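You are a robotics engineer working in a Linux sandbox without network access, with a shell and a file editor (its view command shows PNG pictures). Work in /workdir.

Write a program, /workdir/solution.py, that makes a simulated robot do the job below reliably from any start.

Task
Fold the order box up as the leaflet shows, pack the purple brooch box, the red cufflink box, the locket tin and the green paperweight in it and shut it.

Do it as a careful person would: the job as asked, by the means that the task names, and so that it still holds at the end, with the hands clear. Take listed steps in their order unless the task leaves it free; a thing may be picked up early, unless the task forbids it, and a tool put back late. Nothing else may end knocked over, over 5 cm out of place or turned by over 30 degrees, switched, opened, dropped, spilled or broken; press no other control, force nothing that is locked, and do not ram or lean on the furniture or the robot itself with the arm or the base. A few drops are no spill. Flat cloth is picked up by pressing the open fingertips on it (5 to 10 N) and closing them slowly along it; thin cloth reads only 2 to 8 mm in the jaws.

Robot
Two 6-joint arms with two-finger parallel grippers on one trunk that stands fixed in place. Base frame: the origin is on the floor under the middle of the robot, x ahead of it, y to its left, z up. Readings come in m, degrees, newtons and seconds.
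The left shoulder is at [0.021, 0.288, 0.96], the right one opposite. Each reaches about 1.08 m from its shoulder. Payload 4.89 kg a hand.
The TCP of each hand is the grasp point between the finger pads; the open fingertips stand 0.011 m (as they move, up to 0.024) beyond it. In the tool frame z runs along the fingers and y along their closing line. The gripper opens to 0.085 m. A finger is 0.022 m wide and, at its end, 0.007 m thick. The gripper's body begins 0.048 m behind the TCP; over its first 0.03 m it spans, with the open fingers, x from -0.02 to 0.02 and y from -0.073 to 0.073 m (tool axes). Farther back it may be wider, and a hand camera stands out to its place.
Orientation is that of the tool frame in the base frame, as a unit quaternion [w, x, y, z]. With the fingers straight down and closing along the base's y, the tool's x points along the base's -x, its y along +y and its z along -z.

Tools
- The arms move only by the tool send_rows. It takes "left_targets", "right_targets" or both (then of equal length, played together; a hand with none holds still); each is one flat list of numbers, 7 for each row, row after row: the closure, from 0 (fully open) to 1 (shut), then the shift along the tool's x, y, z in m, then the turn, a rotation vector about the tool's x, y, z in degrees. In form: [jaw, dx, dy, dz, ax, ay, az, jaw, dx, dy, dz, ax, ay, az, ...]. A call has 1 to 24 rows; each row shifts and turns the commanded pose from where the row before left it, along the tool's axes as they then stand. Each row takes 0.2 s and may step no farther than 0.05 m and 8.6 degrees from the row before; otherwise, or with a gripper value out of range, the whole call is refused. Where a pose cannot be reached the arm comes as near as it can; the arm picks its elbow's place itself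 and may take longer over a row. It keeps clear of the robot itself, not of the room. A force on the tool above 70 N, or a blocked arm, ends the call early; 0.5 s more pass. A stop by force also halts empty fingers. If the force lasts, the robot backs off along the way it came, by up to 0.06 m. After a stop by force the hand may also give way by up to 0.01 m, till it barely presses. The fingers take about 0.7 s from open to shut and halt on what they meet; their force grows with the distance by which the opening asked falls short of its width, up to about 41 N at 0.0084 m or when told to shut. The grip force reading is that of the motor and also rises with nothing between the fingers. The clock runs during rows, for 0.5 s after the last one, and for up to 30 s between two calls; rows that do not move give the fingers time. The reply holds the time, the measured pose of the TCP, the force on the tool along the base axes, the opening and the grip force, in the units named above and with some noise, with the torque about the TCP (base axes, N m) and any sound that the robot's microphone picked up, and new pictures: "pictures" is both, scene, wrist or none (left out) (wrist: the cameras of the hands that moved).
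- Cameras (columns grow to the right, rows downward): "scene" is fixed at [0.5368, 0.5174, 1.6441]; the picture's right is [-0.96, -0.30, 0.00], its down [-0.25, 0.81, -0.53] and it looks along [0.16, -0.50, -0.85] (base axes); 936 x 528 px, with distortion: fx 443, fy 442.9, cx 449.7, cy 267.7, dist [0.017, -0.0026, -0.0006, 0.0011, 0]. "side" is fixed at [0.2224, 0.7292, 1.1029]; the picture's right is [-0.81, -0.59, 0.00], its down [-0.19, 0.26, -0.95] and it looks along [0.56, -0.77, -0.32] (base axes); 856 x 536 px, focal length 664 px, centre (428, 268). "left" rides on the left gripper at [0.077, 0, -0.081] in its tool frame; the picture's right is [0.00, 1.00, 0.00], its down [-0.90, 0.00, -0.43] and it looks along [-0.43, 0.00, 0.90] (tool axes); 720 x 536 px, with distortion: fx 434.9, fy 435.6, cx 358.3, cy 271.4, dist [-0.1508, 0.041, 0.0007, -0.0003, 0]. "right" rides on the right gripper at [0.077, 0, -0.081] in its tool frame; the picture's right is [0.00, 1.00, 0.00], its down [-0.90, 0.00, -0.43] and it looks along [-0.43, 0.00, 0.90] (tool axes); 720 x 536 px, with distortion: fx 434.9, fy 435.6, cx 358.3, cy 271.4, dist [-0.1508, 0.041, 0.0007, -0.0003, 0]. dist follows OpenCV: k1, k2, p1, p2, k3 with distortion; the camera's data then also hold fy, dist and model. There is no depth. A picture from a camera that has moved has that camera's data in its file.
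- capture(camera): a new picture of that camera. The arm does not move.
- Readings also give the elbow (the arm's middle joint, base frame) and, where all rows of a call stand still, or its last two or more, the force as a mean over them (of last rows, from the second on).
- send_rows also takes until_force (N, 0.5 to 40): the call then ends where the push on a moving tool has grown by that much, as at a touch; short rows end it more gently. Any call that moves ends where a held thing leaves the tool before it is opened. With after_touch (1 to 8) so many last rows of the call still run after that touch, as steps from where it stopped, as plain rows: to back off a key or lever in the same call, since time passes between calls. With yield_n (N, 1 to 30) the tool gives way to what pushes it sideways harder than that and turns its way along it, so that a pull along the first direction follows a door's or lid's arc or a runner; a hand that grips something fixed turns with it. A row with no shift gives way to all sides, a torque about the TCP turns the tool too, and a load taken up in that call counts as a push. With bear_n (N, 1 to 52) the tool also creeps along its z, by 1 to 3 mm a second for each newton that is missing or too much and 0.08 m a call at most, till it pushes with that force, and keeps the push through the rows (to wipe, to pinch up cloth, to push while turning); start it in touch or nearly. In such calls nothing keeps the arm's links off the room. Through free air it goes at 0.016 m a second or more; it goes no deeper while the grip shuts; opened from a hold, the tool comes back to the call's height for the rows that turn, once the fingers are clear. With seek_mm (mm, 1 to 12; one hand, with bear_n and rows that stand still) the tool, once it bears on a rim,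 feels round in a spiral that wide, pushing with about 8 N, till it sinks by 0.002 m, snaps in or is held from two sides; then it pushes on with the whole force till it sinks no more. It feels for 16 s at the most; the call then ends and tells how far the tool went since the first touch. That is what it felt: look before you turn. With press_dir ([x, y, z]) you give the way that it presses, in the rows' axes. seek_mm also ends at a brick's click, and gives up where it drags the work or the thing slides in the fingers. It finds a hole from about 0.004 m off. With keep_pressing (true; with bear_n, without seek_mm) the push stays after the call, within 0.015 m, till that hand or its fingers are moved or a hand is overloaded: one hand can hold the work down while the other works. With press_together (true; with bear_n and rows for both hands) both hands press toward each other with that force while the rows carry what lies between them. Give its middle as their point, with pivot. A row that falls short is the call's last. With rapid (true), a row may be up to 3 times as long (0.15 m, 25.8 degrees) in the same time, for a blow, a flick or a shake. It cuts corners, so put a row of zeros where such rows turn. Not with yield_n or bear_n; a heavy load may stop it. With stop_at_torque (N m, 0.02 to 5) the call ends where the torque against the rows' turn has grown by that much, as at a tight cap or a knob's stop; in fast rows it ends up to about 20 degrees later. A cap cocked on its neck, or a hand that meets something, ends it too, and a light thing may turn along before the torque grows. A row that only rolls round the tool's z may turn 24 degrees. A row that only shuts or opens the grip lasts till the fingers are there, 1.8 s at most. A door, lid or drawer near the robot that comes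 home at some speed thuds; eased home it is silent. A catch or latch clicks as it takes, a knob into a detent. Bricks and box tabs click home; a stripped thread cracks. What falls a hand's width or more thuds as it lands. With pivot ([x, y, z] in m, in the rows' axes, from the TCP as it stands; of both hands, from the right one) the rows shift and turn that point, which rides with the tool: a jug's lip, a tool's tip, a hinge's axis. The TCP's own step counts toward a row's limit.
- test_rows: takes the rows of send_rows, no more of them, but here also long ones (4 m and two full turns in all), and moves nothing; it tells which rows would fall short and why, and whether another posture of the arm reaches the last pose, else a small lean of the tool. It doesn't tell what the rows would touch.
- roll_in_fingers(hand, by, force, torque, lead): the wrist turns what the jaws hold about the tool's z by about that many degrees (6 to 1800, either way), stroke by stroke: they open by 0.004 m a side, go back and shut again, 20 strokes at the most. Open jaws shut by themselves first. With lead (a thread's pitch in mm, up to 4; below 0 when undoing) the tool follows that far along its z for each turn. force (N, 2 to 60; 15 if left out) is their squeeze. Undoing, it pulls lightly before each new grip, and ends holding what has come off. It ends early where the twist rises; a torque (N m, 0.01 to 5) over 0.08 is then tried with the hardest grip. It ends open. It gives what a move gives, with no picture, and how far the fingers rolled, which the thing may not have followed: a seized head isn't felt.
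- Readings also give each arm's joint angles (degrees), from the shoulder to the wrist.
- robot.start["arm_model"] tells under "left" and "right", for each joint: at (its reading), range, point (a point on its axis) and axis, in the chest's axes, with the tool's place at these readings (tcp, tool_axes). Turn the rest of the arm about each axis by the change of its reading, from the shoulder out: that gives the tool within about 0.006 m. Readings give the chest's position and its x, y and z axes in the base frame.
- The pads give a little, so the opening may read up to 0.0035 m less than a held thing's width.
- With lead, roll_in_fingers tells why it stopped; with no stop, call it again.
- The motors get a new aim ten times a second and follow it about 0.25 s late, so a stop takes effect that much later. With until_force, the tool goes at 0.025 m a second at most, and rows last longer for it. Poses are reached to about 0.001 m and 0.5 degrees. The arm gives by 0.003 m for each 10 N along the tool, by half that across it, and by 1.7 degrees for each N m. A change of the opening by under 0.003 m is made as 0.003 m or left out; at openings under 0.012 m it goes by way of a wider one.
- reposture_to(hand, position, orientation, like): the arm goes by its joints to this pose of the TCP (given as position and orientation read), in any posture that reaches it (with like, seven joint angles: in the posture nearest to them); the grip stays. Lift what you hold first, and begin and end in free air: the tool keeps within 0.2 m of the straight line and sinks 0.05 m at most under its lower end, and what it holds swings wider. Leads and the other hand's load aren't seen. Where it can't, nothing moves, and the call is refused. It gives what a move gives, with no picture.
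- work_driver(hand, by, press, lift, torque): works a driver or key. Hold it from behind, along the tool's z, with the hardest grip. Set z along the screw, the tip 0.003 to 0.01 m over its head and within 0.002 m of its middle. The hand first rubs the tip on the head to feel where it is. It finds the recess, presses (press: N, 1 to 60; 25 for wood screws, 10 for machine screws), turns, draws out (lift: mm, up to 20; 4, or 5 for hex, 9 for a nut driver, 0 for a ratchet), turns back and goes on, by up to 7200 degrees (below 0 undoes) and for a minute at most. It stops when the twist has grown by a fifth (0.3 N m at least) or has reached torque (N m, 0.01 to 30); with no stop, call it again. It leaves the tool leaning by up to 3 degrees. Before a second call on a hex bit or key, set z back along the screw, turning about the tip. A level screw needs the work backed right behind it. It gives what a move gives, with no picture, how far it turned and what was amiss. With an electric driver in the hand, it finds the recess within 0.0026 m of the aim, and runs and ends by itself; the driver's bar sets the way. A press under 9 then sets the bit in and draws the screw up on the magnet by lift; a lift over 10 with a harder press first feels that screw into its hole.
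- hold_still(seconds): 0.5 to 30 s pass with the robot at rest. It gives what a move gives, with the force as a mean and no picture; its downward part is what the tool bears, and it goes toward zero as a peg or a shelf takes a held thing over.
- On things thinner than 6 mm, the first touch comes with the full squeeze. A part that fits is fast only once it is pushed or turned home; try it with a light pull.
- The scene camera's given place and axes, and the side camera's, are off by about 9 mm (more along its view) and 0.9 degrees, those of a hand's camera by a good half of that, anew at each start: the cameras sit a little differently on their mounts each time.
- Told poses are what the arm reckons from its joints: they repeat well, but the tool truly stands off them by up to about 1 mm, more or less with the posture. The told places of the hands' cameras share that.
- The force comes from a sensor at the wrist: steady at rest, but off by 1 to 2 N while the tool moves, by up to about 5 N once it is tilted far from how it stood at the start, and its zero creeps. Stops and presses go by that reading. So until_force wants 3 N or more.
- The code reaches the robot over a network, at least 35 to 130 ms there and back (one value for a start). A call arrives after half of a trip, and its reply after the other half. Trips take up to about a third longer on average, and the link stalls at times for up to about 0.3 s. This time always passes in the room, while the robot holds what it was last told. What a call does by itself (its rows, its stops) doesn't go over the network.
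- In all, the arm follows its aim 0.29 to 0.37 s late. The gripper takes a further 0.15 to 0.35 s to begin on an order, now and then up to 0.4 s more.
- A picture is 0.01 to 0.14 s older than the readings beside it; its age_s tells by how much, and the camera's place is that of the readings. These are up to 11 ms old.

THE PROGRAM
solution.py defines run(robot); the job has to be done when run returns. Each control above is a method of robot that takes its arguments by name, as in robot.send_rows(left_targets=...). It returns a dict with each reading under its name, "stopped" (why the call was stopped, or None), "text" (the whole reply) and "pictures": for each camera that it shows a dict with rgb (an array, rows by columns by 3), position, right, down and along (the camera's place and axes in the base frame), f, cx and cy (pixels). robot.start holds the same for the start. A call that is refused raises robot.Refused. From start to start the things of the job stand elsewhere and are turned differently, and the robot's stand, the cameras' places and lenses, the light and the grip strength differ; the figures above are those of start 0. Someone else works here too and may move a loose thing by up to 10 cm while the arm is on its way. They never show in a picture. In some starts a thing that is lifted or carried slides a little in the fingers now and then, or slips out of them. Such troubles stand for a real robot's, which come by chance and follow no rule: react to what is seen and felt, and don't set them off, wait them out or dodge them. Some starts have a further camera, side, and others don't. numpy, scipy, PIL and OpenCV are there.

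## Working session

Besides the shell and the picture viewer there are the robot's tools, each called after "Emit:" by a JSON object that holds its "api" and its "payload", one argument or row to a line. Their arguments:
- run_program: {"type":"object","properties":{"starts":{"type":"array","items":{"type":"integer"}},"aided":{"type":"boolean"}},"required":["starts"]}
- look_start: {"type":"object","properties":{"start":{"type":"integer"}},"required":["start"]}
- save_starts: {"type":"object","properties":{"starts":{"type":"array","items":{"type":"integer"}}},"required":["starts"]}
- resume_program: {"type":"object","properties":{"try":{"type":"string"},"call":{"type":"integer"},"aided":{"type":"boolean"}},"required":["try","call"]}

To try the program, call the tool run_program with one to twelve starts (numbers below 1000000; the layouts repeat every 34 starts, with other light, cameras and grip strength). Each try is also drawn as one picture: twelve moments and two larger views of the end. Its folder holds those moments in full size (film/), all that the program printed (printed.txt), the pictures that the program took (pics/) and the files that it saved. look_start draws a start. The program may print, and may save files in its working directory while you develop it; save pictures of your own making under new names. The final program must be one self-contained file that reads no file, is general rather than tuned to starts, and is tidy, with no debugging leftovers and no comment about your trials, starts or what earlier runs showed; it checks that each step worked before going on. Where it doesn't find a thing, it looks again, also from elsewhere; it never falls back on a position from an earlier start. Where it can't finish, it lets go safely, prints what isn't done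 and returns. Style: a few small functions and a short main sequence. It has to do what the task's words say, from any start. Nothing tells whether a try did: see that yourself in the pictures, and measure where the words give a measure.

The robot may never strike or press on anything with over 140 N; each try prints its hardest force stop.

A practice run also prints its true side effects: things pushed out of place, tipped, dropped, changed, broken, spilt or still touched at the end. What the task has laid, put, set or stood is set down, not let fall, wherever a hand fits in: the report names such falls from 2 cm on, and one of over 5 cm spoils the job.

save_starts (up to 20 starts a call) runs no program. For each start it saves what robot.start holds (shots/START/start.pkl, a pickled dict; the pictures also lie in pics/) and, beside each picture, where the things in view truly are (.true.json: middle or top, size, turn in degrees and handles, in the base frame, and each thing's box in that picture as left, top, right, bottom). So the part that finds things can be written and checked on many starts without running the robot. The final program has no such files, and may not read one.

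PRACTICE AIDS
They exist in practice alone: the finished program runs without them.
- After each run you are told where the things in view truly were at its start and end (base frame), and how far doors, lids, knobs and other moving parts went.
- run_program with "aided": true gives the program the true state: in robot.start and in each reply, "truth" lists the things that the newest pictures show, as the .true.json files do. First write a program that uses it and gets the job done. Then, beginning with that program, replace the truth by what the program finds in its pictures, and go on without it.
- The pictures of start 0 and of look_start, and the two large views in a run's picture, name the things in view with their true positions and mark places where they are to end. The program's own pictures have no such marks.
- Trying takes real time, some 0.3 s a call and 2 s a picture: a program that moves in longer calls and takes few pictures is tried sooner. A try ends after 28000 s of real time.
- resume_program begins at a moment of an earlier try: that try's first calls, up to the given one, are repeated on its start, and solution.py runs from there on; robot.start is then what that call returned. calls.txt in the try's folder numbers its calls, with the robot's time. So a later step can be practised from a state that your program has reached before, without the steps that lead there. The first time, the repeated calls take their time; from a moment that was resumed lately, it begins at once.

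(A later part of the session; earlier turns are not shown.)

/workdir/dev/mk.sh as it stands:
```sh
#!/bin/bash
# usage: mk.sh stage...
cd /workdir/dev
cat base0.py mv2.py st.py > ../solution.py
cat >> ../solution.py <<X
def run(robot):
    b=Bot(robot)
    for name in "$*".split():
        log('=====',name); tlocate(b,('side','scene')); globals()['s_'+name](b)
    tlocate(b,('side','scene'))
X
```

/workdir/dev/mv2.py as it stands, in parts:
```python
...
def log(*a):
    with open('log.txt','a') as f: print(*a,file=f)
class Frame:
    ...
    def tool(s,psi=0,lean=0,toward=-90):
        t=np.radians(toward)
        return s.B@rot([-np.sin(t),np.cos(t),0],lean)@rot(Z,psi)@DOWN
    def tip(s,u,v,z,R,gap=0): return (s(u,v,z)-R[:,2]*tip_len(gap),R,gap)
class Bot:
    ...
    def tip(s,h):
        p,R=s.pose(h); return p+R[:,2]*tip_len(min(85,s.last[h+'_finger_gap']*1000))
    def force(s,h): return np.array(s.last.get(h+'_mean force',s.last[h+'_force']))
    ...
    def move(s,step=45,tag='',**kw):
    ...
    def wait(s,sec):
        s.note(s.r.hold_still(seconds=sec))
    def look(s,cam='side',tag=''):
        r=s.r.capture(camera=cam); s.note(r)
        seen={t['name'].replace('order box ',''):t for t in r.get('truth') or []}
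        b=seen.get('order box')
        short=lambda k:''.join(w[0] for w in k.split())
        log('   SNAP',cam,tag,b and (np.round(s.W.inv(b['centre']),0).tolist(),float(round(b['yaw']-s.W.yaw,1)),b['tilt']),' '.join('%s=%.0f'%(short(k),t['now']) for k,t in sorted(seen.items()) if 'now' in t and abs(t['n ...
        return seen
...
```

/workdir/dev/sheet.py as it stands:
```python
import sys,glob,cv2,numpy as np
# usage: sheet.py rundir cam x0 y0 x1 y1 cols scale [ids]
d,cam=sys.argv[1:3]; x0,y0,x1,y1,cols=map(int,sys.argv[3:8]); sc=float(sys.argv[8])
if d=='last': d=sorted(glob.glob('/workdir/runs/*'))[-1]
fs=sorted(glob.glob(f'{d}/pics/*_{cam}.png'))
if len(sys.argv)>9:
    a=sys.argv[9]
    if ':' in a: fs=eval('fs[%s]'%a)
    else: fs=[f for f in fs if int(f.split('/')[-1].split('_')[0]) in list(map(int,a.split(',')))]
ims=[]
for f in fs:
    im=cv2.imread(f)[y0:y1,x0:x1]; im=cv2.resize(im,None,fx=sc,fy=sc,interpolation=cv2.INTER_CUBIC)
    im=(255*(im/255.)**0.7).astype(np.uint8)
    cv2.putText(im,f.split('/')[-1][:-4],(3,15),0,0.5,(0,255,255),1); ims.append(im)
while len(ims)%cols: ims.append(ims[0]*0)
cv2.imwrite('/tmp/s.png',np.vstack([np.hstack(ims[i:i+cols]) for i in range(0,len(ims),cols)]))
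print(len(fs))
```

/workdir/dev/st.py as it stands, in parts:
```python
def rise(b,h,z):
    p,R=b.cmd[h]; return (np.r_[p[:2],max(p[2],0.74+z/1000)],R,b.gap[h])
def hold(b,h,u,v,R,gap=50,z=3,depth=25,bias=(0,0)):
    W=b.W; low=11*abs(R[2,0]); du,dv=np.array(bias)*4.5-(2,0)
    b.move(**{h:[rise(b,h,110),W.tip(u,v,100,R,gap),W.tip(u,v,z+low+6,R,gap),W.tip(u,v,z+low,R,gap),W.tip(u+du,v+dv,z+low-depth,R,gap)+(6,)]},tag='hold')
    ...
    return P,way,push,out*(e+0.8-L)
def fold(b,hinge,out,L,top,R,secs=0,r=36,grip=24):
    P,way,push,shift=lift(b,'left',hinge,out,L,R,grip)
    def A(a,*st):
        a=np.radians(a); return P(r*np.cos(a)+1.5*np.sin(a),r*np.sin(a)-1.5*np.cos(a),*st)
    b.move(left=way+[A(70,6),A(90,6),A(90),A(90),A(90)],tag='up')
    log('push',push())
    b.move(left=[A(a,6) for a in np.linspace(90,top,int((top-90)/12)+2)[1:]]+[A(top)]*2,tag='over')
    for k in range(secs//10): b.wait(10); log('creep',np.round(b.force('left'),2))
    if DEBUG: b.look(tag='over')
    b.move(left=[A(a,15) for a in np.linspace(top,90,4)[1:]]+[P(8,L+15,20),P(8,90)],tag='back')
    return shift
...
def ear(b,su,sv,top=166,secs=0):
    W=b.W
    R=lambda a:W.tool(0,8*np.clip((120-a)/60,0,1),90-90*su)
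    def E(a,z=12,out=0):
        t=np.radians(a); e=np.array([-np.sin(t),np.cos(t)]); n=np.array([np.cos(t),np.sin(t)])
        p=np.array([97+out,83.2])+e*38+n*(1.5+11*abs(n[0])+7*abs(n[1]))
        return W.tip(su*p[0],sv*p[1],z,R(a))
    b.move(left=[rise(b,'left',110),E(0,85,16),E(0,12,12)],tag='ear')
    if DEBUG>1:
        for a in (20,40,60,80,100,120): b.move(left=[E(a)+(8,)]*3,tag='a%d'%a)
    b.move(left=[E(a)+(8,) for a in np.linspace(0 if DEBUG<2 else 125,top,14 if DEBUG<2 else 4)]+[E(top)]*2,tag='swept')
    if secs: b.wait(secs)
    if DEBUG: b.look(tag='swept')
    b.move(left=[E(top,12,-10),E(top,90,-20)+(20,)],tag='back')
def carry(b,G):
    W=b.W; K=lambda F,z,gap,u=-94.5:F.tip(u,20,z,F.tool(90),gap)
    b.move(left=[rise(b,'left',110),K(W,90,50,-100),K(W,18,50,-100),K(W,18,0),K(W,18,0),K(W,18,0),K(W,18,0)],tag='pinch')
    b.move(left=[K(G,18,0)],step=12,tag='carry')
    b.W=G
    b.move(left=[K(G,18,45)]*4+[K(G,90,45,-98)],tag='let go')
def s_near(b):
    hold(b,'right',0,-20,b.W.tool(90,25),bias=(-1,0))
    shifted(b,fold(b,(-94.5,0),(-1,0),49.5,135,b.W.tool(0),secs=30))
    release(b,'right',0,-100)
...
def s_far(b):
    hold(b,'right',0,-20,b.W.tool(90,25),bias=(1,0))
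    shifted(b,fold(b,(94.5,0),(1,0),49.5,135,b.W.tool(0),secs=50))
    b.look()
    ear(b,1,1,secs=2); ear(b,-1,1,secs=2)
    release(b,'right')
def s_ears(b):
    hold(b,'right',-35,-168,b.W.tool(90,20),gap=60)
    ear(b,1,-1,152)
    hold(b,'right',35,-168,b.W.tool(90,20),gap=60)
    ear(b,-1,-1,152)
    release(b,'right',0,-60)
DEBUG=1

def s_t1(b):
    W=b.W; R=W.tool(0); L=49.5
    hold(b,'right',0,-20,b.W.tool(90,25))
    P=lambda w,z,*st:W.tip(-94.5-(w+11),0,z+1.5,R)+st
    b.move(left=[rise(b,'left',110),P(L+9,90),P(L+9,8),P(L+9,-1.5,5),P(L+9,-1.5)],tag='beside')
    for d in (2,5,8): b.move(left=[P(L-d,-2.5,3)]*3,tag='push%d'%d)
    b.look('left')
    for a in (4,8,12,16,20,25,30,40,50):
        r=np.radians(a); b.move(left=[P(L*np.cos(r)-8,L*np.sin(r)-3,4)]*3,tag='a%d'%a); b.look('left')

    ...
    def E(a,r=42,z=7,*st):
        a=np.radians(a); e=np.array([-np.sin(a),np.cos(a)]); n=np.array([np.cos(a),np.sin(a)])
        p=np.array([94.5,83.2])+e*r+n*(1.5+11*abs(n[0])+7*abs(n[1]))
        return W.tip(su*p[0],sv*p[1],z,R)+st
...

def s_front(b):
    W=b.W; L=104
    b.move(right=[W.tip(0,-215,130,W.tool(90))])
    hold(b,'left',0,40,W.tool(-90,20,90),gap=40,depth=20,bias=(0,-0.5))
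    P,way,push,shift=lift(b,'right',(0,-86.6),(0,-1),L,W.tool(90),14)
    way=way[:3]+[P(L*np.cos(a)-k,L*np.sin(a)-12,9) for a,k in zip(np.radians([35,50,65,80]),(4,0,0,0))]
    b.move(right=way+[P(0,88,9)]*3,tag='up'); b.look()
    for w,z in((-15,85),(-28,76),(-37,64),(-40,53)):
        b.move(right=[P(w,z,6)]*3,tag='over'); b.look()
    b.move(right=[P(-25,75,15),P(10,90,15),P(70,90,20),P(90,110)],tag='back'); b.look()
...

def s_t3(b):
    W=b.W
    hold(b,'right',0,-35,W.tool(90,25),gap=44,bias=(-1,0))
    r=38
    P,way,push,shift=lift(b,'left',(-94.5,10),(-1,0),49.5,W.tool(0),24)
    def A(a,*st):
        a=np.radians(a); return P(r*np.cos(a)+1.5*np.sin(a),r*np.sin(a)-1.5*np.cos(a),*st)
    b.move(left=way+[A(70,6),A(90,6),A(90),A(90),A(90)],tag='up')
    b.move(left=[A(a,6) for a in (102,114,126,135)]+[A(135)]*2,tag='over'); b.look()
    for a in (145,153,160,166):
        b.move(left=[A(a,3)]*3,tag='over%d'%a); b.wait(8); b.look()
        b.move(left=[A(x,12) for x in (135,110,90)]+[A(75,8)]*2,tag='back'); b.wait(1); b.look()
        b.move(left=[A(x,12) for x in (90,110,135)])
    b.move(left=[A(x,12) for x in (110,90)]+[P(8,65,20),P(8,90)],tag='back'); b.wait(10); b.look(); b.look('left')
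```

Emit:
{"api": "run_program", "payload": {
  "starts": [0],
  "aided": true
}}

```text
start 0: the program ran to its end; ended at 101 s after 44 calls; force stops 0; side effects: order box is still touched; picture: runs/019_start0/film.png
truly, at the start (base frame, m): order box middle [0.765, 0.091, 0.741], turned 8.0 degrees; purple brooch box middle [0.797, -0.194, 0.762], turned -19.0 degrees; order box inside top [0.765, 0.092, 0.743], turned 8.0 degrees; red cufflink box middle [0.844, -0.312, 0.762], turned -29.0 degrees; locket tin middle [0.88, -0.229, 0.761], turned -23.0 degrees; green paperweight middle [0.762, -0.276, 0.762], turned -23.0 degrees; order box left back ear middle [0.631, 0.183, 0.741], turned to 0.0 degrees (shut 90.0, open 0.0); order box left side middle [0.647, 0.074, 0.741], turned to 0.0 degrees (shut 90.0, open 0.0); order box left lid wing middle [0.625, 0.293, 0.741], turned to 0.0 degrees (shut 90.0, open 0.0); order box back wall middle [0.749, 0.201, 0.741], turned to -0.0 degrees (shut 90.0, open 0.0); order box left front ear middle [0.663, -0.038, 0.741], turned to -0.0 degrees (shut 90.0, open 0.0); order box lid middle [0.734, 0.306, 0.741], turned to 0.0 degrees (shut 90.0, open 0.0); order box front wall middle [0.781, -0.019, 0.741], turned to -0.0 degrees (shut 90.0, open 0.0); order box wall top middle [0.785, -0.047, 0.741], turned to -0.0 degrees (shut 90.0, open 0.0); order box inner wall middle [0.789, -0.074, 0.741], turned to -0.0 degrees (shut 90.0, open 0.0); order box right back ear middle [0.867, 0.217, 0.741], turned to 0.0 degrees (shut 90.0, open 0.0)
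truly, at the end (base frame, m): order box middle [0.767, 0.09, 0.741], turned 8.0 degrees; purple brooch box middle [0.797, -0.194, 0.762], turned -19.0 degrees; order box inside top [0.767, 0.092, 0.743], turned 8.0 degrees; red cufflink box middle [0.844, -0.312, 0.762], turned -29.0 degrees; green paperweight middle [0.762, -0.276, 0.762], turned -23.0 degrees; order box front wall middle [0.782, -0.02, 0.742], turned to 0.1 degrees (shut 90.0, open 0.0); order box left side middle [0.676, 0.078, 0.766], turned to 94.3 degrees (shut 90.0, open 0.0); order box wall top middle [0.786, -0.047, 0.742], turned to -0.0 degrees (shut 90.0, open 0.0); order box left front ear middle [0.672, -0.03, 0.767], turned to -38.5 degrees (shut 90.0, open 0.0); order box inner wall middle [0.79, -0.075, 0.742], turned to -0.0 degrees (shut 90.0, open 0.0); order box left back ear middle [0.644, 0.179, 0.767], turned to -38.4 degrees (shut 90.0, open 0.0); order box right side middle [0.885, 0.107, 0.742], turned to 0.1 degrees (shut 90.0, open 0.0); order box right front ear middle [0.901, -0.005, 0.742], turned to 0.0 degrees (shut 90.0, open 0.0); order box back wall middle [0.752, 0.201, 0.741], turned to 0.1 degrees (shut 90.0, open 0.0); order box right back ear middle [0.87, 0.216, 0.742], turned to 0.1 degrees (shut 90.0, open 0.0); order box left lid wing middle [0.629, 0.294, 0.742], turned to -0.0 degrees (shut 90.0, open 0.0)
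truly, parts that move: order box left back ear turns from 90 (shut) to 0 (open) degrees: 0 at the start, -68.9 to 0 on the way, -38.4 at the end; order box left side turns from 90 (shut) to 0 (open) degrees: 0 at the start, 0 to 157.8 on the way, 94.3 at the end; order box left lid wing turns from 90 (shut) to 0 (open) degrees: 0 at the start, 0 to 0 on the way, -0 at the end; order box back wall turns from 90 (shut) to 0 (open) degrees: -0 at the start, -0 to 0.1 on the way, 0.1 at the end; order box left front ear turns from 90 (shut) to 0 (open) degrees: -0 at the start, -69 to 0.1 on the way, -38.5 at the end; order box lid turns from 90 (shut) to 0 (open) degrees: 0 at the start, 0 to 0 on the way, 0 at the end; order box front wall turns from 90 (shut) to 0 (open) degrees: -0 at the start, -0 to 0.1 on the way, 0.1 at the end; order box wall top turns from 90 (shut) to 0 (open) degrees: -0 at the start, -0 to -0 on the way, -0 at the end
```

```bash
cd /workdir; dev/lg
```

```text
019_start0
===== t3
 SNAP side ([765.0, 91.0, 1.0], 8.0, 0) 
 SNAP scene ([765.0, 91.0, 1.0], 8.0, 0) 
 LOC 0.7648 0.0909 8.2 7
 5.2 hold r tip [-1.5 -34.7 7.] err [4.6 0.3 23.8] a1.2 F [0.9 -1.1 40.9] g47.2 
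 8.3 l tip [-164.3 10.1 9.7] err [-0.4 0.1 0.2] a0.4 F [0.3 0.2 0.5] g0.0 
 9.6 beside l tip [-163.1 9.4 0.1] err [0.7 -0.5 0.1] a0.4 F [0.2 -0.4 0.4] g0.0 
 11.8 edge l tip [-154.1 9.7 -1.7] err [-6.7 -0.3 1.3] a0.8 F [-21.4 3.5 8.2] g0.0 
edge at 48.58742412267 expected 49.5 d 7.087424122670001 N 21.67401174303016
 18.3 up l tip [-106. 9.4 39.] err [0.8 -0.5 -0.5] a0.3 F [-3. -1.4 -0.5] g0.0 
 20.9 over l tip [-79.7 10.1 31.3] err [-0.2 0.2 1.9] a0.4 F [-1.8 -0.9 4.] g0.0 
 SNAP side ([2.0, -0.0, 1.0], -0.2, 0) ls=130
 22.7 over145 l tip [-75.1 9.9 27.4] err [-0.1 0. 2.9] a0.3 F [-5.3 -1.1 5.9] g0.0 
 SNAP side ([2.0, -0.0, 1.0], -0.2, 0) lbe=-8 lfe=-8 ls=138
 33.8 back l tip [-115.7 10.8 38.4] err [0.9 0.8 0.6] a0.4 F [0.8 -0.5 0.] g0.0 
 SNAP side ([2.0, -0.0, 1.0], -0.2, 0) lbe=-1 lfe=-1 ls=82
 37.2 l tip [-80.7 9.7 30.2] err [-1.2 -0.3 0.8] a0.3 F [-2. -0.4 2.3] g0.0 
 39.4 over153 l tip [-73.4 9.6 23.1] err [-1.2 -0.3 3.] a0.3 F [-10.1 -0.2 10.4] g0.0 
 SNAP side ([2.0, -0.0, 1.0], -0.2, 0) lbe=-27 lfe=-27 ls=146
 50.4 back l tip [-115.7 10.1 37.4] err [0.9 0.1 -0.4] a0.4 F [0. 0.1 0.1] g0.0 
 SNAP side ([2.0, -0.0, 1.0], -0.2, 0) lbe=-12 lfe=-12 ls=87
 53.8 l tip [-80.4 10. 29.9] err [-0.9 0.1 0.5] a0.3 F [-1.7 -0.2 1.8] g0.0 
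 56.2 over160 l tip [-71.8 10. 20.3] err [-1.7 0.1 4.4] a0.3 F [-11. 1.2 13.] g0.0 
 SNAP side ([2.0, -0.0, 1.0], -0.2, 0) lbe=-54 lfe=-54 ls=153
 67.5 back l tip [-115.9 10.2 38.] err [0.6 0.3 0.2] a0.4 F [0.4 0. 0.2] g0.0 
 SNAP side ([2.0, -0.0, 1.0], -0.2, 0) lbe=-28 lfe=-28 ls=91
 70.9 l tip [-79.8 9.4 29.2] err [-0.3 -0.5 -0.2] a0.3 F [-1.6 0.2 1.2] g0.0 
 73.4 over166 l tip [-69.7 9.5 15.7] err [-0.9 -0.3 3.5] a0.3 F [-7.8 -0.4 10.4] g0.0 
 SNAP side ([2.0, -1.0, 1.0], -0.2, 0) lbe=-69 lfe=-69 ls=158
 84.7 back l tip [-115.6 10.5 38.] err [0.9 0.5 0.2] a0.4 F [0.3 0.3 0.1] g0.0 
 SNAP side ([2.0, -1.0, 1.0], -0.2, 0) lbe=-38 lfe=-38 ls=94
 88.1 l tip [-80.3 9.7 29.7] err [-0.8 -0.2 0.3] a0.3 F [-1.4 -0.5 1.3] g0.0 
 90.3 back l tip [-112.9 10.2 90.7] err [0.3 0.2 -0.8] a0.4 F [-0.3 -0.2 0.] g0.0 
 SNAP side ([2.0, -1.0, 1.0], -0.2, 0) lbe=-38 lfe=-38 ls=94
 SNAP left ([2.0, -1.0, 1.0], -0.2, 0) lbe=-38 lfe=-38 ls=94
 SNAP side ([2.0, -1.0, 1.0], -0.2, 0) lbe=-38 lfe=-38 ls=94
 SNAP scene ([2.0, -1.0, 1.0], -0.2, 0) lbe=-38 lfe=-38 ls=94
 LOC 0.7675 0.0903 7.8 7
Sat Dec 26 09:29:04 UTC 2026
```

```bash
cd /workdir; python3 - <<'E'
import re
s=open('dev/st.py').read()
s=s[:s.index('def s_t1')]+s[s.index('def s_front'):s.index('def s_t3')]
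s=s.replace("def fold(b,hinge,out,L,top,R,secs=0,r=36,grip=24)","def fold(b,hinge,out,L,top,R,secs=0,r=38,grip=24)")
s=s.replace("""    for k in range(secs//10): b.wait(10); log('creep',np.round(b.force('left'),2))""","""    if secs: b.wait(secs)""")
s=s.replace("hold(b,'right',0,-20,b.W.tool(90,25),bias=(-1,0))","hold(b,'right',0,-35,b.W.tool(90,25),gap=44,bias=(-1,0))")
s=s.replace("hold(b,'right',0,-20,b.W.tool(90,25),bias=(1,0))","hold(b,'right',0,-35,b.W.tool(90,25),gap=44,bias=(1,0))")
s=s.replace("(-94.5,0),(-1,0),49.5,135,b.W.tool(0),secs=30","(-94.5,10),(-1,0),49.5,157,b.W.tool(0),secs=8")
s=s.replace("(94.5,0),(1,0),49.5,135,b.W.tool(0),secs=50","(94.5,10),(1,0),49.5,157,b.W.tool(0),secs=8")
s=s.replace("E(0,85,16),E(0,12,12)]","E(-35,85,5),E(-35,14,5)]").replace("def E(a,z=12,out=0)","def E(a,z=14,out=0)").replace("E(top,12,-10)","E(top,14,-10)")
s=s.replace("""    if DEBUG>1:
        for a in (20,40,60,80,100,120): b.move(left=[E(a)+(8,)]*3,tag='a%d'%a)
""","").replace("np.linspace(0 if DEBUG<2 else 125,top,14 if DEBUG<2 else 4)","np.linspace(-35,top,16)")
s=s.replace("K(W,90,50,-100),K(W,18,50,-100)","K(W,90,50),K(W,18,50)")
s=s.replace("""    ear(b,-1,-1,152)
""","""    ear(b,-1,-1,152)
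    for su in (-1,1): nudge(b,su)
""")
s=s.replace("def carry(","""def nudge(b,su):
    W=b.W; R=W.tool(0); P=lambda u,z,*st:W.tip(su*u,0,z,R)+st
    b.move(left=[rise(b,'left',110),P(128,90),P(128,25),P(112,25,8),P(105,25,3),P(105,25),P(105,25)],tag='nudge')
    b.look()
    b.move(left=[P(122,25,8),P(122,90)])
def carry(""")
s=s.replace("for w,z in((-15,85),(-28,76),(-37,64),(-40,53)):","for w,z in((-15,85),(-28,76),(-37,64)):")
open('dev/st.py','w').write(s)
E
dev/mk.sh near carry far ears front roll
```

```text
(no output)
```

Emit:
{"api": "run_program", "payload": {
  "starts": [0],
  "aided": true
}}

```text
start 0: the program crashed; ended at 144 s after 63 calls; force stops 1, the hardest at 70 N; side effects: order box inner is still touched; order box left side is still touched; picture: runs/020_start0/film.png
truly, at the start (base frame, m): order box middle [0.765, 0.091, 0.741], turned 8.0 degrees; purple brooch box middle [0.797, -0.194, 0.762], turned -19.0 degrees; order box inside top [0.765, 0.092, 0.743], turned 8.0 degrees; red cufflink box middle [0.844, -0.312, 0.762], turned -29.0 degrees; locket tin middle [0.88, -0.229, 0.761], turned -23.0 degrees; green paperweight middle [0.762, -0.276, 0.762], turned -23.0 degrees; order box left back ear middle [0.631, 0.183, 0.741], turned to 0.0 degrees (shut 90.0, open 0.0); order box left side middle [0.647, 0.074, 0.741], turned to 0.0 degrees (shut 90.0, open 0.0); order box left lid wing middle [0.625, 0.293, 0.741], turned to 0.0 degrees (shut 90.0, open 0.0); order box back wall middle [0.749, 0.201, 0.741], turned to -0.0 degrees (shut 90.0, open 0.0); order box left front ear middle [0.663, -0.038, 0.741], turned to -0.0 degrees (shut 90.0, open 0.0); order box lid middle [0.734, 0.306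, 0.741], turned to 0.0 degrees (shut 90.0, open 0.0); order box front wall middle [0.781, -0.019, 0.741], turned to -0.0 degrees (shut 90.0, open 0.0); order box wall top middle [0.785, -0.047, 0.741], turned to -0.0 degrees (shut 90.0, open 0.0); order box inner wall middle [0.789, -0.074, 0.741], turned to -0.0 degrees (shut 90.0, open 0.0); order box right back ear middle [0.867, 0.217, 0.741], turned to 0.0 degrees (shut 90.0, open 0.0)
truly, at the end (base frame, m): order box middle [0.721, 0.19, 0.741], turned 6.0 degrees; purple brooch box middle [0.797, -0.194, 0.762], turned -19.0 degrees; order box inside top [0.721, 0.191, 0.743], turned 6.0 degrees; red cufflink box middle [0.844, -0.312, 0.762], turned -29.0 degrees; locket tin middle [0.88, -0.229, 0.761], turned -23.0 degrees; green paperweight middle [0.762, -0.276, 0.762], turned -23.0 degrees; order box inner wall middle [0.739, 0.024, 0.741], turned to 0.1 degrees (shut 90.0, open 0.0); order box left side middle [0.624, 0.179, 0.766], turned to 82.2 degrees (shut 90.0, open 0.0); order box wall top middle [0.736, 0.051, 0.742], turned to -0.1 degrees (shut 90.0, open 0.0); order box front wall middle [0.733, 0.079, 0.742], turned to 0.0 degrees (shut 90.0, open 0.0); order box left back ear middle [0.642, 0.263, 0.769], turned to 94.4 degrees (shut 90.0, open 0.0); order box right front ear middle [0.802, 0.108, 0.771], turned to 75.7 degrees (shut 90.0, open 0.0); order box left front ear middle [0.662, 0.091, 0.77], turned to 73.1 degrees (shut 90.0, open 0.0); order box back wall middle [0.709, 0.3, 0.742], turned to 0.1 degrees (shut 90.0, open 0.0); order box right side middle [0.82, 0.201, 0.766], turned to 78.1 degrees (shut 90.0, open 0.0); order box right back ear middle [0.785, 0.278, 0.771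], turned to 95.1 degrees (shut 90.0, open 0.0)
truly, parts that move: order box left back ear turns from 90 (shut) to 0 (open) degrees: 0 at the start, -36.1 to 166 on the way, 94.4 at the end; order box left side turns from 90 (shut) to 0 (open) degrees: 0 at the start, 0 to 148.6 on the way, 82.2 at the end; order box left lid wing turns from 90 (shut) to 0 (open) degrees: 0 at the start, 0 to 0 on the way, 0 at the end; order box back wall turns from 90 (shut) to 0 (open) degrees: -0 at the start, -0.1 to 0.9 on the way, 0.1 at the end; order box left front ear turns from 90 (shut) to 0 (open) degrees: -0 at the start, -36.2 to 140.4 on the way, 73.1 at the end; order box lid turns from 90 (shut) to 0 (open) degrees: 0 at the start, 0 to 0 on the way, 0 at the end; order box front wall turns from 90 (shut) to 0 (open) degrees: -0 at the start, -3.7 to 0.1 on the way, 0 at the end; order box wall top turns from 90 (shut) to 0 (open) degrees: -0 at the start, -0.1 to 0.9 on the way, -0.1 at the end
Traceback (most recent call last):
  File "solution.py", line 236, in run
    log('=====',name); tlocate(b,('side','scene')); globals()['s_'+name](b)
                                                    ~~~~~~~~~~~~~~~~~~~~^^^
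  File "solution.py", line 207, in s_ears
    for su in (-1,1): nudge(b,su)
                      ~~~~~^^^^^^
  File "solution.py", line 181, in nudge
    b.move(left=[rise(b,'left',110),P(128,90),P(128,25),P(112,25,8),P(105,25,3),P(105,25),P(105,25)],tag='nudge')
    ~~~~~~^^^^^^^^^^^^^^^^^^^^^^^^^^^^^^^^^^^^^^^^^^^^^^^^^^^^^^^^^^^^^^^^^^^^^^^^^^^^^^^^^^^^^^^^^^^^^^^^^^^^^^^
  File "solution.py", line 90, in move
    if stop and 'until_force' not in kw: log('!!!!',s.last['text'][-400:]); raise RuntimeError(stop)
                                                                            ^^^^^^^^^^^^^^^^^^^^^^^^
RuntimeError: stopped in row 8 (left hand): the force on the tool passed its limit at 70 N (the readings are from after the stop); the commanded pose is now the measured one
```

```bash
cd /workdir; dev/lg
```

```text
020_start0
===== near
 SNAP side ([765.0, 91.0, 1.0], 8.0, 0) 
 SNAP scene ([765.0, 91.0, 1.0], 8.0, 0) 
 LOC 0.7648 0.0909 8.2 7
 5.2 hold r tip [-1.3 -34.7 7.] err [4.8 0.3 23.8] a1.2 F [1.3 1. 41.4] g47.2 
 8.3 l tip [-164. 10. 9.6] err [-0.1 0.1 0.1] a0.4 F [-0.1 -0.1 0.3] g0.0 
 9.7 beside l tip [-163.2 10.3 0.2] err [0.6 0.4 0.2] a0.4 F [0.2 -0.3 0.3] g0.0 
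 11.8 edge l tip [-153.9 9.7 -1.4] err [-6.6 -0.3 1.6] a0.8 F [-20.6 0.8 7.5] g0.0 
edge at 48.392900183695616 expected 49.5 d 6.892900183695616 N 20.787652189991967
 18.3 up l tip [-107.4 9.8 38.8] err [-0.8 -0.1 -0.7] a0.3 F [-3.3 -1.3 -1.] g0.0 
push 3.437667449641059
 21.9 over l tip [-72. 9.5 23.] err [-1.3 -0.4 5.3] a0.3 F [-10. 1.5 13.9] g0.0 
 SNAP side over ([2.0, -0.0, 1.0], -0.2, 0) lbe=-36 lfe=-36 ls=149
 32.5 back l tip [-112.4 9.9 91.4] err [0.7 -0.1 -0.1] a0.4 F [-0.1 -0.1 -0.4] g0.0 
 35.5 release r tip [-6.6 -135.2 99.9] err [0.2 -0.2 -0.1] a0.1 F [1.4 0.4 -1.8] g44.0 
===== carry
 SNAP side ([1.0, -1.0, 2.0], -0.2, 0) lbe=-16 lfe=-16 ls=88
 SNAP scene ([1.0, -1.0, 2.0], -0.2, 0) lbe=-16 lfe=-16 ls=88
 LOC 0.7656 0.0900 7.7 7
 41.0 pinch l tip [-94.7 19.2 18.2] err [-0.3 -0.7 0.3] a0.2 F [0. -0.4 0.1] g2.8 
 43.5 carry l tip [-108.7 126.1 18.3] err [0.3 0.4 0.4] a0.5 F [0.2 -0.8 -0.2] g2.8 
 45.5 let go l tip [-99.1 20.2 89.7] err [-1.1 0.3 -0.3] a0.3 F [0.6 0. 0.2] g44.8 
===== far
 SNAP side ([1.0, 1.0, 1.0], 0.0, 0) lbe=-16 lfe=-16 ls=88
 SNAP scene ([1.0, 1.0, 1.0], 0.0, 0) lbe=-16 lfe=-16 ls=88
 LOC 0.7359 0.1813 0.1 6
 49.3 hold r tip [1.9 -34.1 7.1] err [-0.4 0.9 23.8] a0.8 F [-9.2 -3.1 40.6] g47.6 
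 53.8 l tip [165.1 10.1 11.4] err [0.9 0. 1.9] a0.5 F [0.5 -0.7 0.] g0.0 
 55.4 beside l tip [164.7 10.1 -0.3] err [0.5 0. -0.3] a0.5 F [0.2 -0.4 0.1] g0.0 
 57.5 edge l tip [154.4 9.5 -0.4] err [6.7 -0.5 5.] a1.5 F [19.6 -1.7 4.8] g0.0 
 58.9 edge l tip [154.3 9.7 -0.3] err [8.8 -0.3 5.1] a1.8 F [23.6 -1.2 4.] g0.0 
edge at 48.81034999781528 expected 49.5 d 9.620939986110074 N 23.379310574477195
 65.4 up l tip [108.3 9.9 39.6] err [1. -0.1 0.1] a0.5 F [3.6 -0.7 0.5] g0.0 
push 3.4096943950767704
 69.0 over l tip [74.5 9.9 24.4] err [3. -0.1 6.7] a0.7 F [6.5 -0.5 13.] g0.0 
 SNAP side over ([-1.0, 1.0, 1.0], 0.9, 0) lbe=-16 lfe=-16 ls=88 rbe=-28 rfe=-28 rs=146
 79.7 back l tip [113.5 10.2 90.7] err [-0.2 0.2 -0.8] a0.3 F [0.4 -0.4 0.1] g0.0 
 SNAP side ([-1.0, 1.0, 1.0], 0.9, 0) lbe=-16 lfe=-16 ls=88 rbe=-12 rfe=-12 rs=86
 81.7 ear l tip [136.1 105.9 14.3] err [0.3 -0.1 0.3] a0.2 F [0.9 0.4 0.2] g0.0 
 89.4 swept l tip [74.4 49.7 13.7] err [0. 0. -0.3] a0.2 F [-0. 0.2 0.1] g0.0 
 SNAP side swept ([0.0, 1.0, 1.0], 0.9, 0) lfe=-16 ls=88 rbe=168 rfe=-12 rs=81
 93.9 back l tip [54.5 49.7 89.8] err [0.1 0.1 -0.2] a0.2 F [0.5 -0.3 -0.2] g0.0 
 96.2 ear l tip [-135.3 106.2 13.7] err [0.4 0.2 -0.3] a0.1 F [0.1 -0.5 0.7] g0.0 
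 104.0 swept l tip [-73.9 49.7 14.5] err [0.2 0.1 0.5] a0.5 F [1. -0. 0.2] g0.0 
 SNAP side swept ([1.0, 1.0, 1.0], 0.9, 0) lbe=166 lfe=-16 ls=82 rbe=95 rfe=-12 rs=80
 108.5 back l tip [-55. 49.3 89.5] err [-0.8 -0.2 -0.5] a0.4 F [-0.5 0. -0.3] g0.0 
 110.9 release r tip [2.7 -34.7 99.5] err [0.3 0.2 -0.5] a0.1 F [2.3 0.1 -1.5] g44.0 
===== ears
 SNAP side ([1.0, 1.0, 1.0], 0.9, 0) lbe=94 lfe=-16 ls=81 rbe=95 rfe=-12 rs=80
 SNAP scene ([1.0, 1.0, 1.0], 0.9, 0) lbe=94 lfe=-16 ls=81 rbe=95 rfe=-12 rs=80
 LOC 0.7368 0.1818 0.6 7
 114.2 hold r tip [-35. -168.7 6.] err [2. -0.3 23.1] a0.1 F [-3.3 -3.2 43.7] g64.8 
 117.0 ear l tip [136. -106.6 16.] err [0.2 -0.5 2.] a0.3 F [0.1 -0. -0.1] g0.0 
 124.3 swept l tip [66.4 -56.1 13.1] err [-0.1 0.4 -0.9] a0.4 F [-0.3 -1.8 0.4] g0.0 
 SNAP side swept ([-15.0, 10.0, 2.0], 6.4, 0) lbe=94 lfe=-16 ls=81 rbe=95 rfe=145 rs=82
 126.2 back l tip [45.9 -56.2 90.3] err [-0.7 0.3 0.3] a0.5 F [0.1 -0.3 -0.6] g0.0 
 130.3 hold r tip [35.5 -167.7 5.7] err [2.5 0.6 22.9] a0.3 F [-4.3 -0.7 40.5] g64.4 
 132.7 ear l tip [-134.7 -105.9 12.6] err [0.8 0.1 -1.4] a0.4 F [-0. -0.5 0.5] g0.0 
 140.2 swept l tip [-66.7 -56.4 13.9] err [-0.6 0.1 -0.1] a0.6 F [0.5 -0.7 0.2] g0.0 
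 SNAP side swept ([-16.0, 8.0, 2.0], 5.4, 0) lbe=94 lfe=140 ls=87 rbe=95 rfe=76 rs=78
 142.0 back l tip [-47.1 -56.4 90.2] err [-1. 0.1 0.2] a0.6 F [0.4 -0.5 0.] g0.0 
!!!! 158, 1.194]
left joints allow a turn about the tool's z of: [180.0, -160.0]
chest position: [-0.0002, -0.0002, 0.9599]
chest axes: [[1.0, 0.0001, 0.0004], [-0.0001, 1.0, 0.0001], [-0.0004, -0.0001, 1.0]]
stops so far: 1, the hardest at 70 N
stopped in row 8 (left hand): the force on the tool passed its limit at 70 N (the readings are from after the stop); the commanded pose is now the measured one
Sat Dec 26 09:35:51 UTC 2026
```

View /workdir/runs/020_start0/film.png

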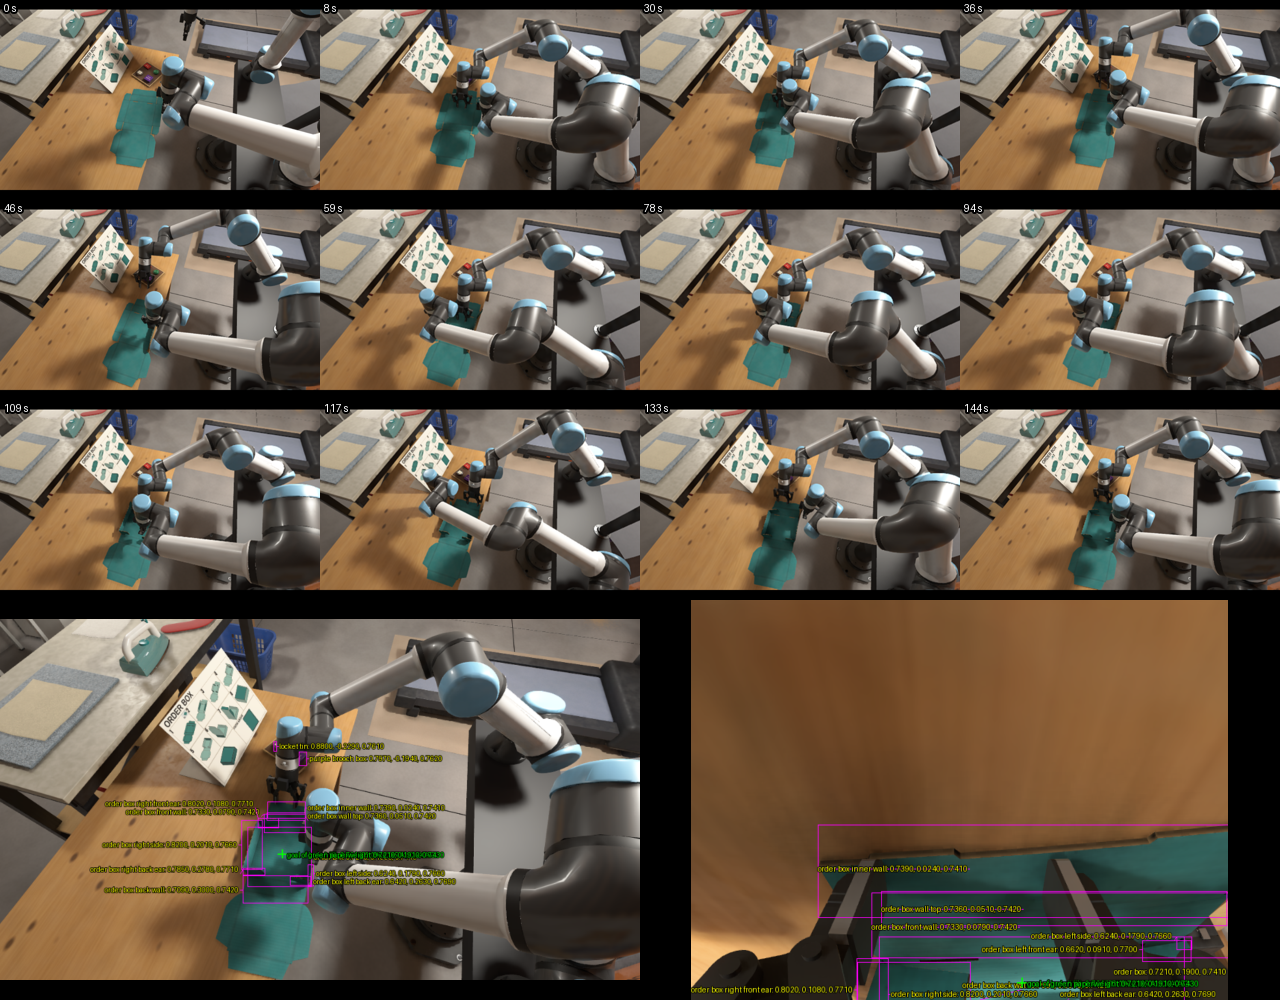

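```bash
cd /workdir; cat runs/020_start0/calls.txt | tail -22 | cut -c1-150; python3 dev/sheet.py last side 180 120 560 440 2 2 -4:
```

```text
42 104.0 s send_rows
43 106.6 s hold_still
44 106.7 s capture
45 108.5 s send_rows
46 109.9 s send_rows
47 110.9 s send_rows
48 111.0 s capture
49 111.0 s capture
50 114.2 s send_rows
51 117.0 s send_rows
52 122.6 s send_rows
53 124.3 s send_rows
54 124.4 s capture
55 126.2 s send_rows
56 127.6 s send_rows
57 130.3 s send_rows
58 132.7 s send_rows
59 138.4 s send_rows
60 140.2 s send_rows
61 140.2 s capture
62 142.0 s send_rows
63 144.0 s send_rows
4
```

View /tmp/s.png

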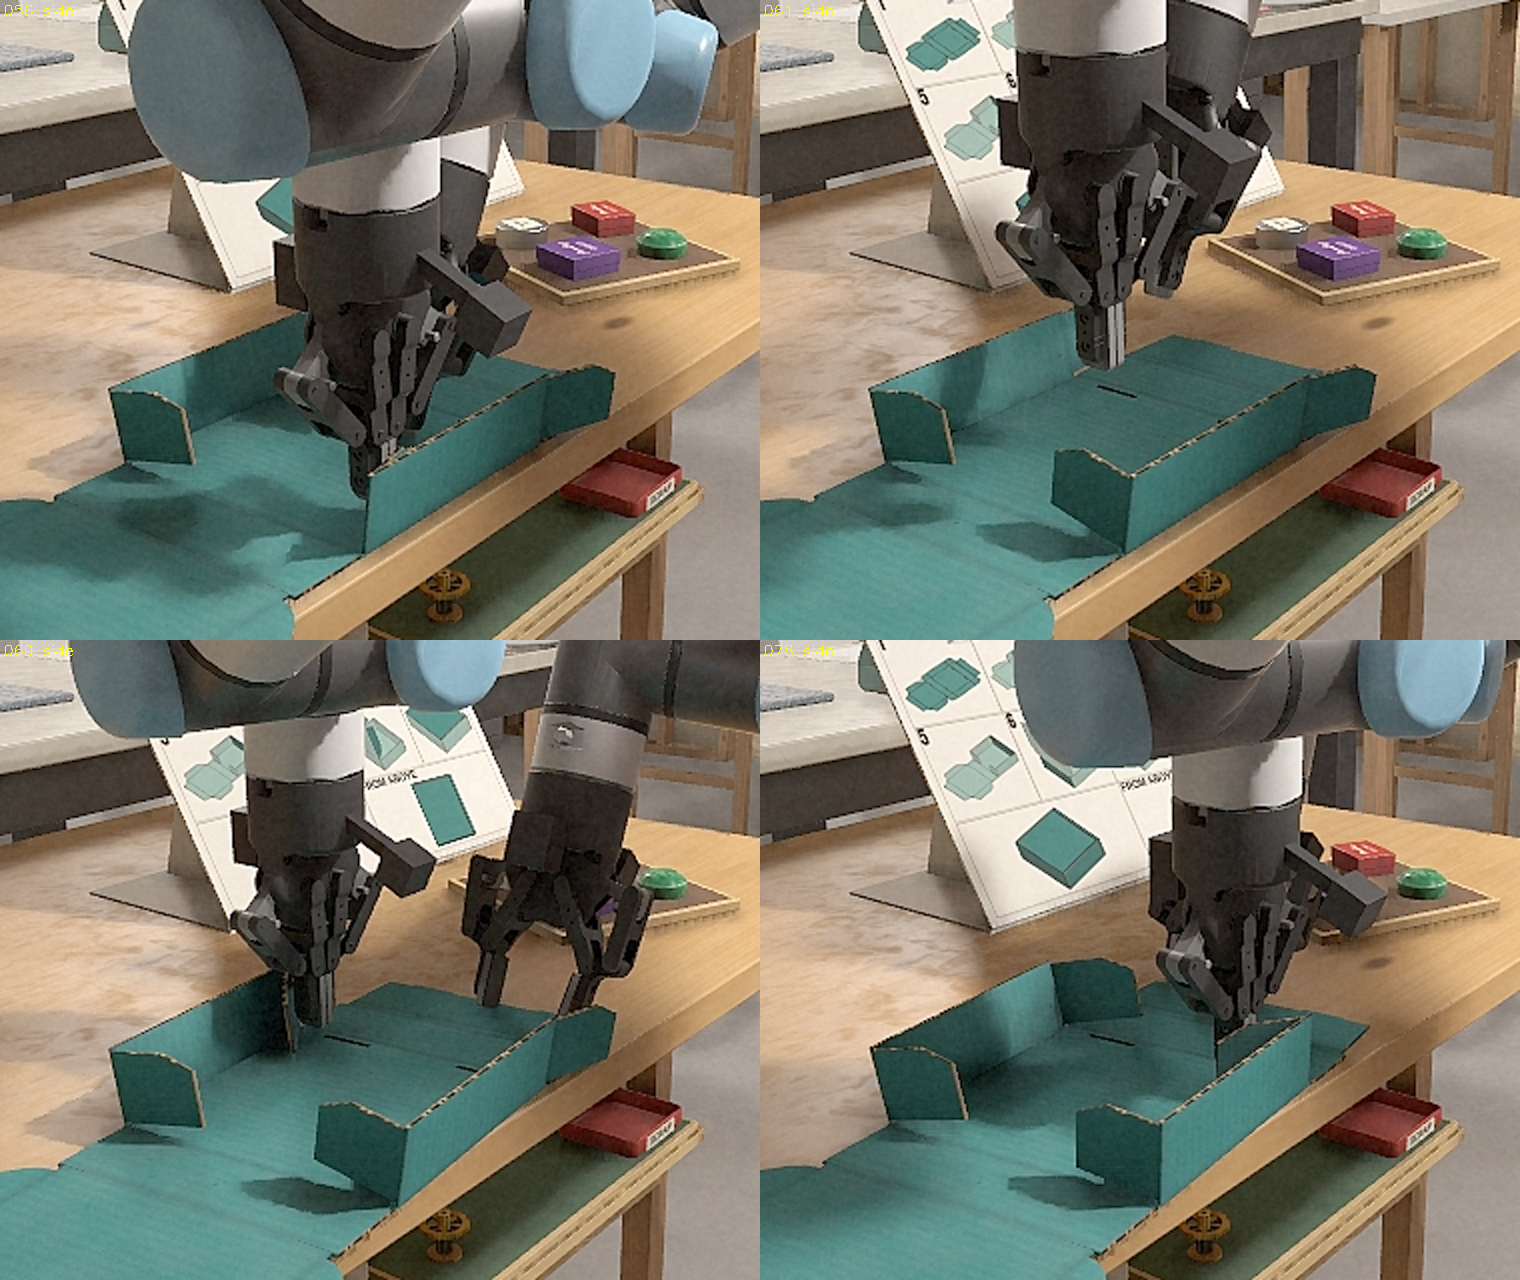

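```bash
cd /workdir; cat >> dev/st.py <<'E'
def s_t4(b):
    W=b.W; su,sv=1,-1
    R=lambda a:W.tool(0,8*np.clip((120-a)/60,0,1),90-90*su)
    def E(a,z=14,out=0):
        t=np.radians(a); e=np.array([-np.sin(t),np.cos(t)]); n=np.array([np.cos(t),np.sin(t)])
        p=np.array([97+out,83.2])+e*38+n*(1.5+11*abs(n[0])+7*abs(n[1]))
        return W.tip(su*p[0],sv*p[1],z,R(a))
    for a in range(-20,160,12):
        b.move(left=[E(a)+(8,)]*2,tag='a%d'%a); b.look()
E
dev/mk.sh t4
```

```text
(no output)
```

Emit:
{"api": "resume_program", "payload": {
  "try": "020_start0",
  "call": 51,
  "aided": true
}}

```text
start 0: the program ran to its end; ended at 138 s after 34 calls; force stops 0; side effects: order box inner is still touched; order box right front ear is still touched; picture: runs/021_start0/film.png
truly, at the start (base frame, m): order box middle [0.765, 0.091, 0.741], turned 8.0 degrees; purple brooch box middle [0.797, -0.194, 0.762], turned -19.0 degrees; order box inside top [0.765, 0.092, 0.743], turned 8.0 degrees; red cufflink box middle [0.844, -0.312, 0.762], turned -29.0 degrees; locket tin middle [0.88, -0.229, 0.761], turned -23.0 degrees; green paperweight middle [0.762, -0.276, 0.762], turned -23.0 degrees; order box left back ear middle [0.631, 0.183, 0.741], turned to 0.0 degrees (shut 90.0, open 0.0); order box left side middle [0.647, 0.074, 0.741], turned to 0.0 degrees (shut 90.0, open 0.0); order box left lid wing middle [0.625, 0.293, 0.741], turned to 0.0 degrees (shut 90.0, open 0.0); order box back wall middle [0.749, 0.201, 0.741], turned to -0.0 degrees (shut 90.0, open 0.0); order box left front ear middle [0.663, -0.038, 0.741], turned to -0.0 degrees (shut 90.0, open 0.0); order box lid middle [0.734, 0.306, 0.741], turned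 to 0.0 degrees (shut 90.0, open 0.0); order box front wall middle [0.781, -0.019, 0.741], turned to -0.0 degrees (shut 90.0, open 0.0); order box wall top middle [0.785, -0.047, 0.741], turned to -0.0 degrees (shut 90.0, open 0.0); order box inner wall middle [0.789, -0.074, 0.741], turned to -0.0 degrees (shut 90.0, open 0.0); order box right back ear middle [0.867, 0.217, 0.741], turned to 0.0 degrees (shut 90.0, open 0.0)
truly, at the end (base frame, m): order box middle [0.737, 0.182, 0.742], turned 1.0 degrees; purple brooch box middle [0.797, -0.194, 0.762], turned -19.0 degrees; order box inside top [0.737, 0.184, 0.743], turned 1.0 degrees; red cufflink box middle [0.844, -0.312, 0.762], turned -29.0 degrees; locket tin middle [0.88, -0.229, 0.761], turned -23.0 degrees; green paperweight middle [0.762, -0.276, 0.762], turned -23.0 degrees; order box right front ear middle [0.82, 0.125, 0.768], turned to 148.3 degrees (shut 90.0, open 0.0); order box inner wall middle [0.738, 0.015, 0.741], turned to 0.4 degrees (shut 90.0, open 0.0); order box wall top middle [0.738, 0.043, 0.741], turned to -0.1 degrees (shut 90.0, open 0.0); order box right side middle [0.834, 0.183, 0.766], turned to 82.6 degrees (shut 90.0, open 0.0); order box front wall middle [0.738, 0.071, 0.742], turned to -0.4 degrees (shut 90.0, open 0.0); order box left front ear middle [0.631, 0.07, 0.765], turned to -16.4 degrees (shut 90.0, open 0.0); order box right back ear middle [0.806, 0.263, 0.769], turned to 95.2 degrees (shut 90.0, open 0.0); order box left side middle [0.638, 0.181, 0.766], turned to 80.9 degrees (shut 90.0, open 0.0); order box back wall middle [0.736, 0.293, 0.742], turned to 0.1 degrees (shut 90.0, open 0.0); order box left back ear middle [0.665, 0.262, 0.77], turned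 to 94.4 degrees (shut 90.0, open 0.0)
truly, parts that move: order box left back ear turns from 90 (shut) to 0 (open) degrees: 0 at the start, -36.1 to 166 on the way, 94.4 at the end; order box left side turns from 90 (shut) to 0 (open) degrees: 0 at the start, 0 to 148.6 on the way, 80.9 at the end; order box left lid wing turns from 90 (shut) to 0 (open) degrees: 0 at the start, 0 to 0 on the way, 0 at the end; order box back wall turns from 90 (shut) to 0 (open) degrees: -0 at the start, -0.1 to 0.1 on the way, 0.1 at the end; order box left front ear turns from 90 (shut) to 0 (open) degrees: -0 at the start, -36.2 to -0 on the way, -16.4 at the end; order box lid turns from 90 (shut) to 0 (open) degrees: 0 at the start, 0 to 0 on the way, 0 at the end; order box front wall turns from 90 (shut) to 0 (open) degrees: -0 at the start, -0.4 to 0.1 on the way, -0.4 at the end; order box wall top turns from 90 (shut) to 0 (open) degrees: -0 at the start, -0.1 to -0 on the way, -0.1 at the end
```

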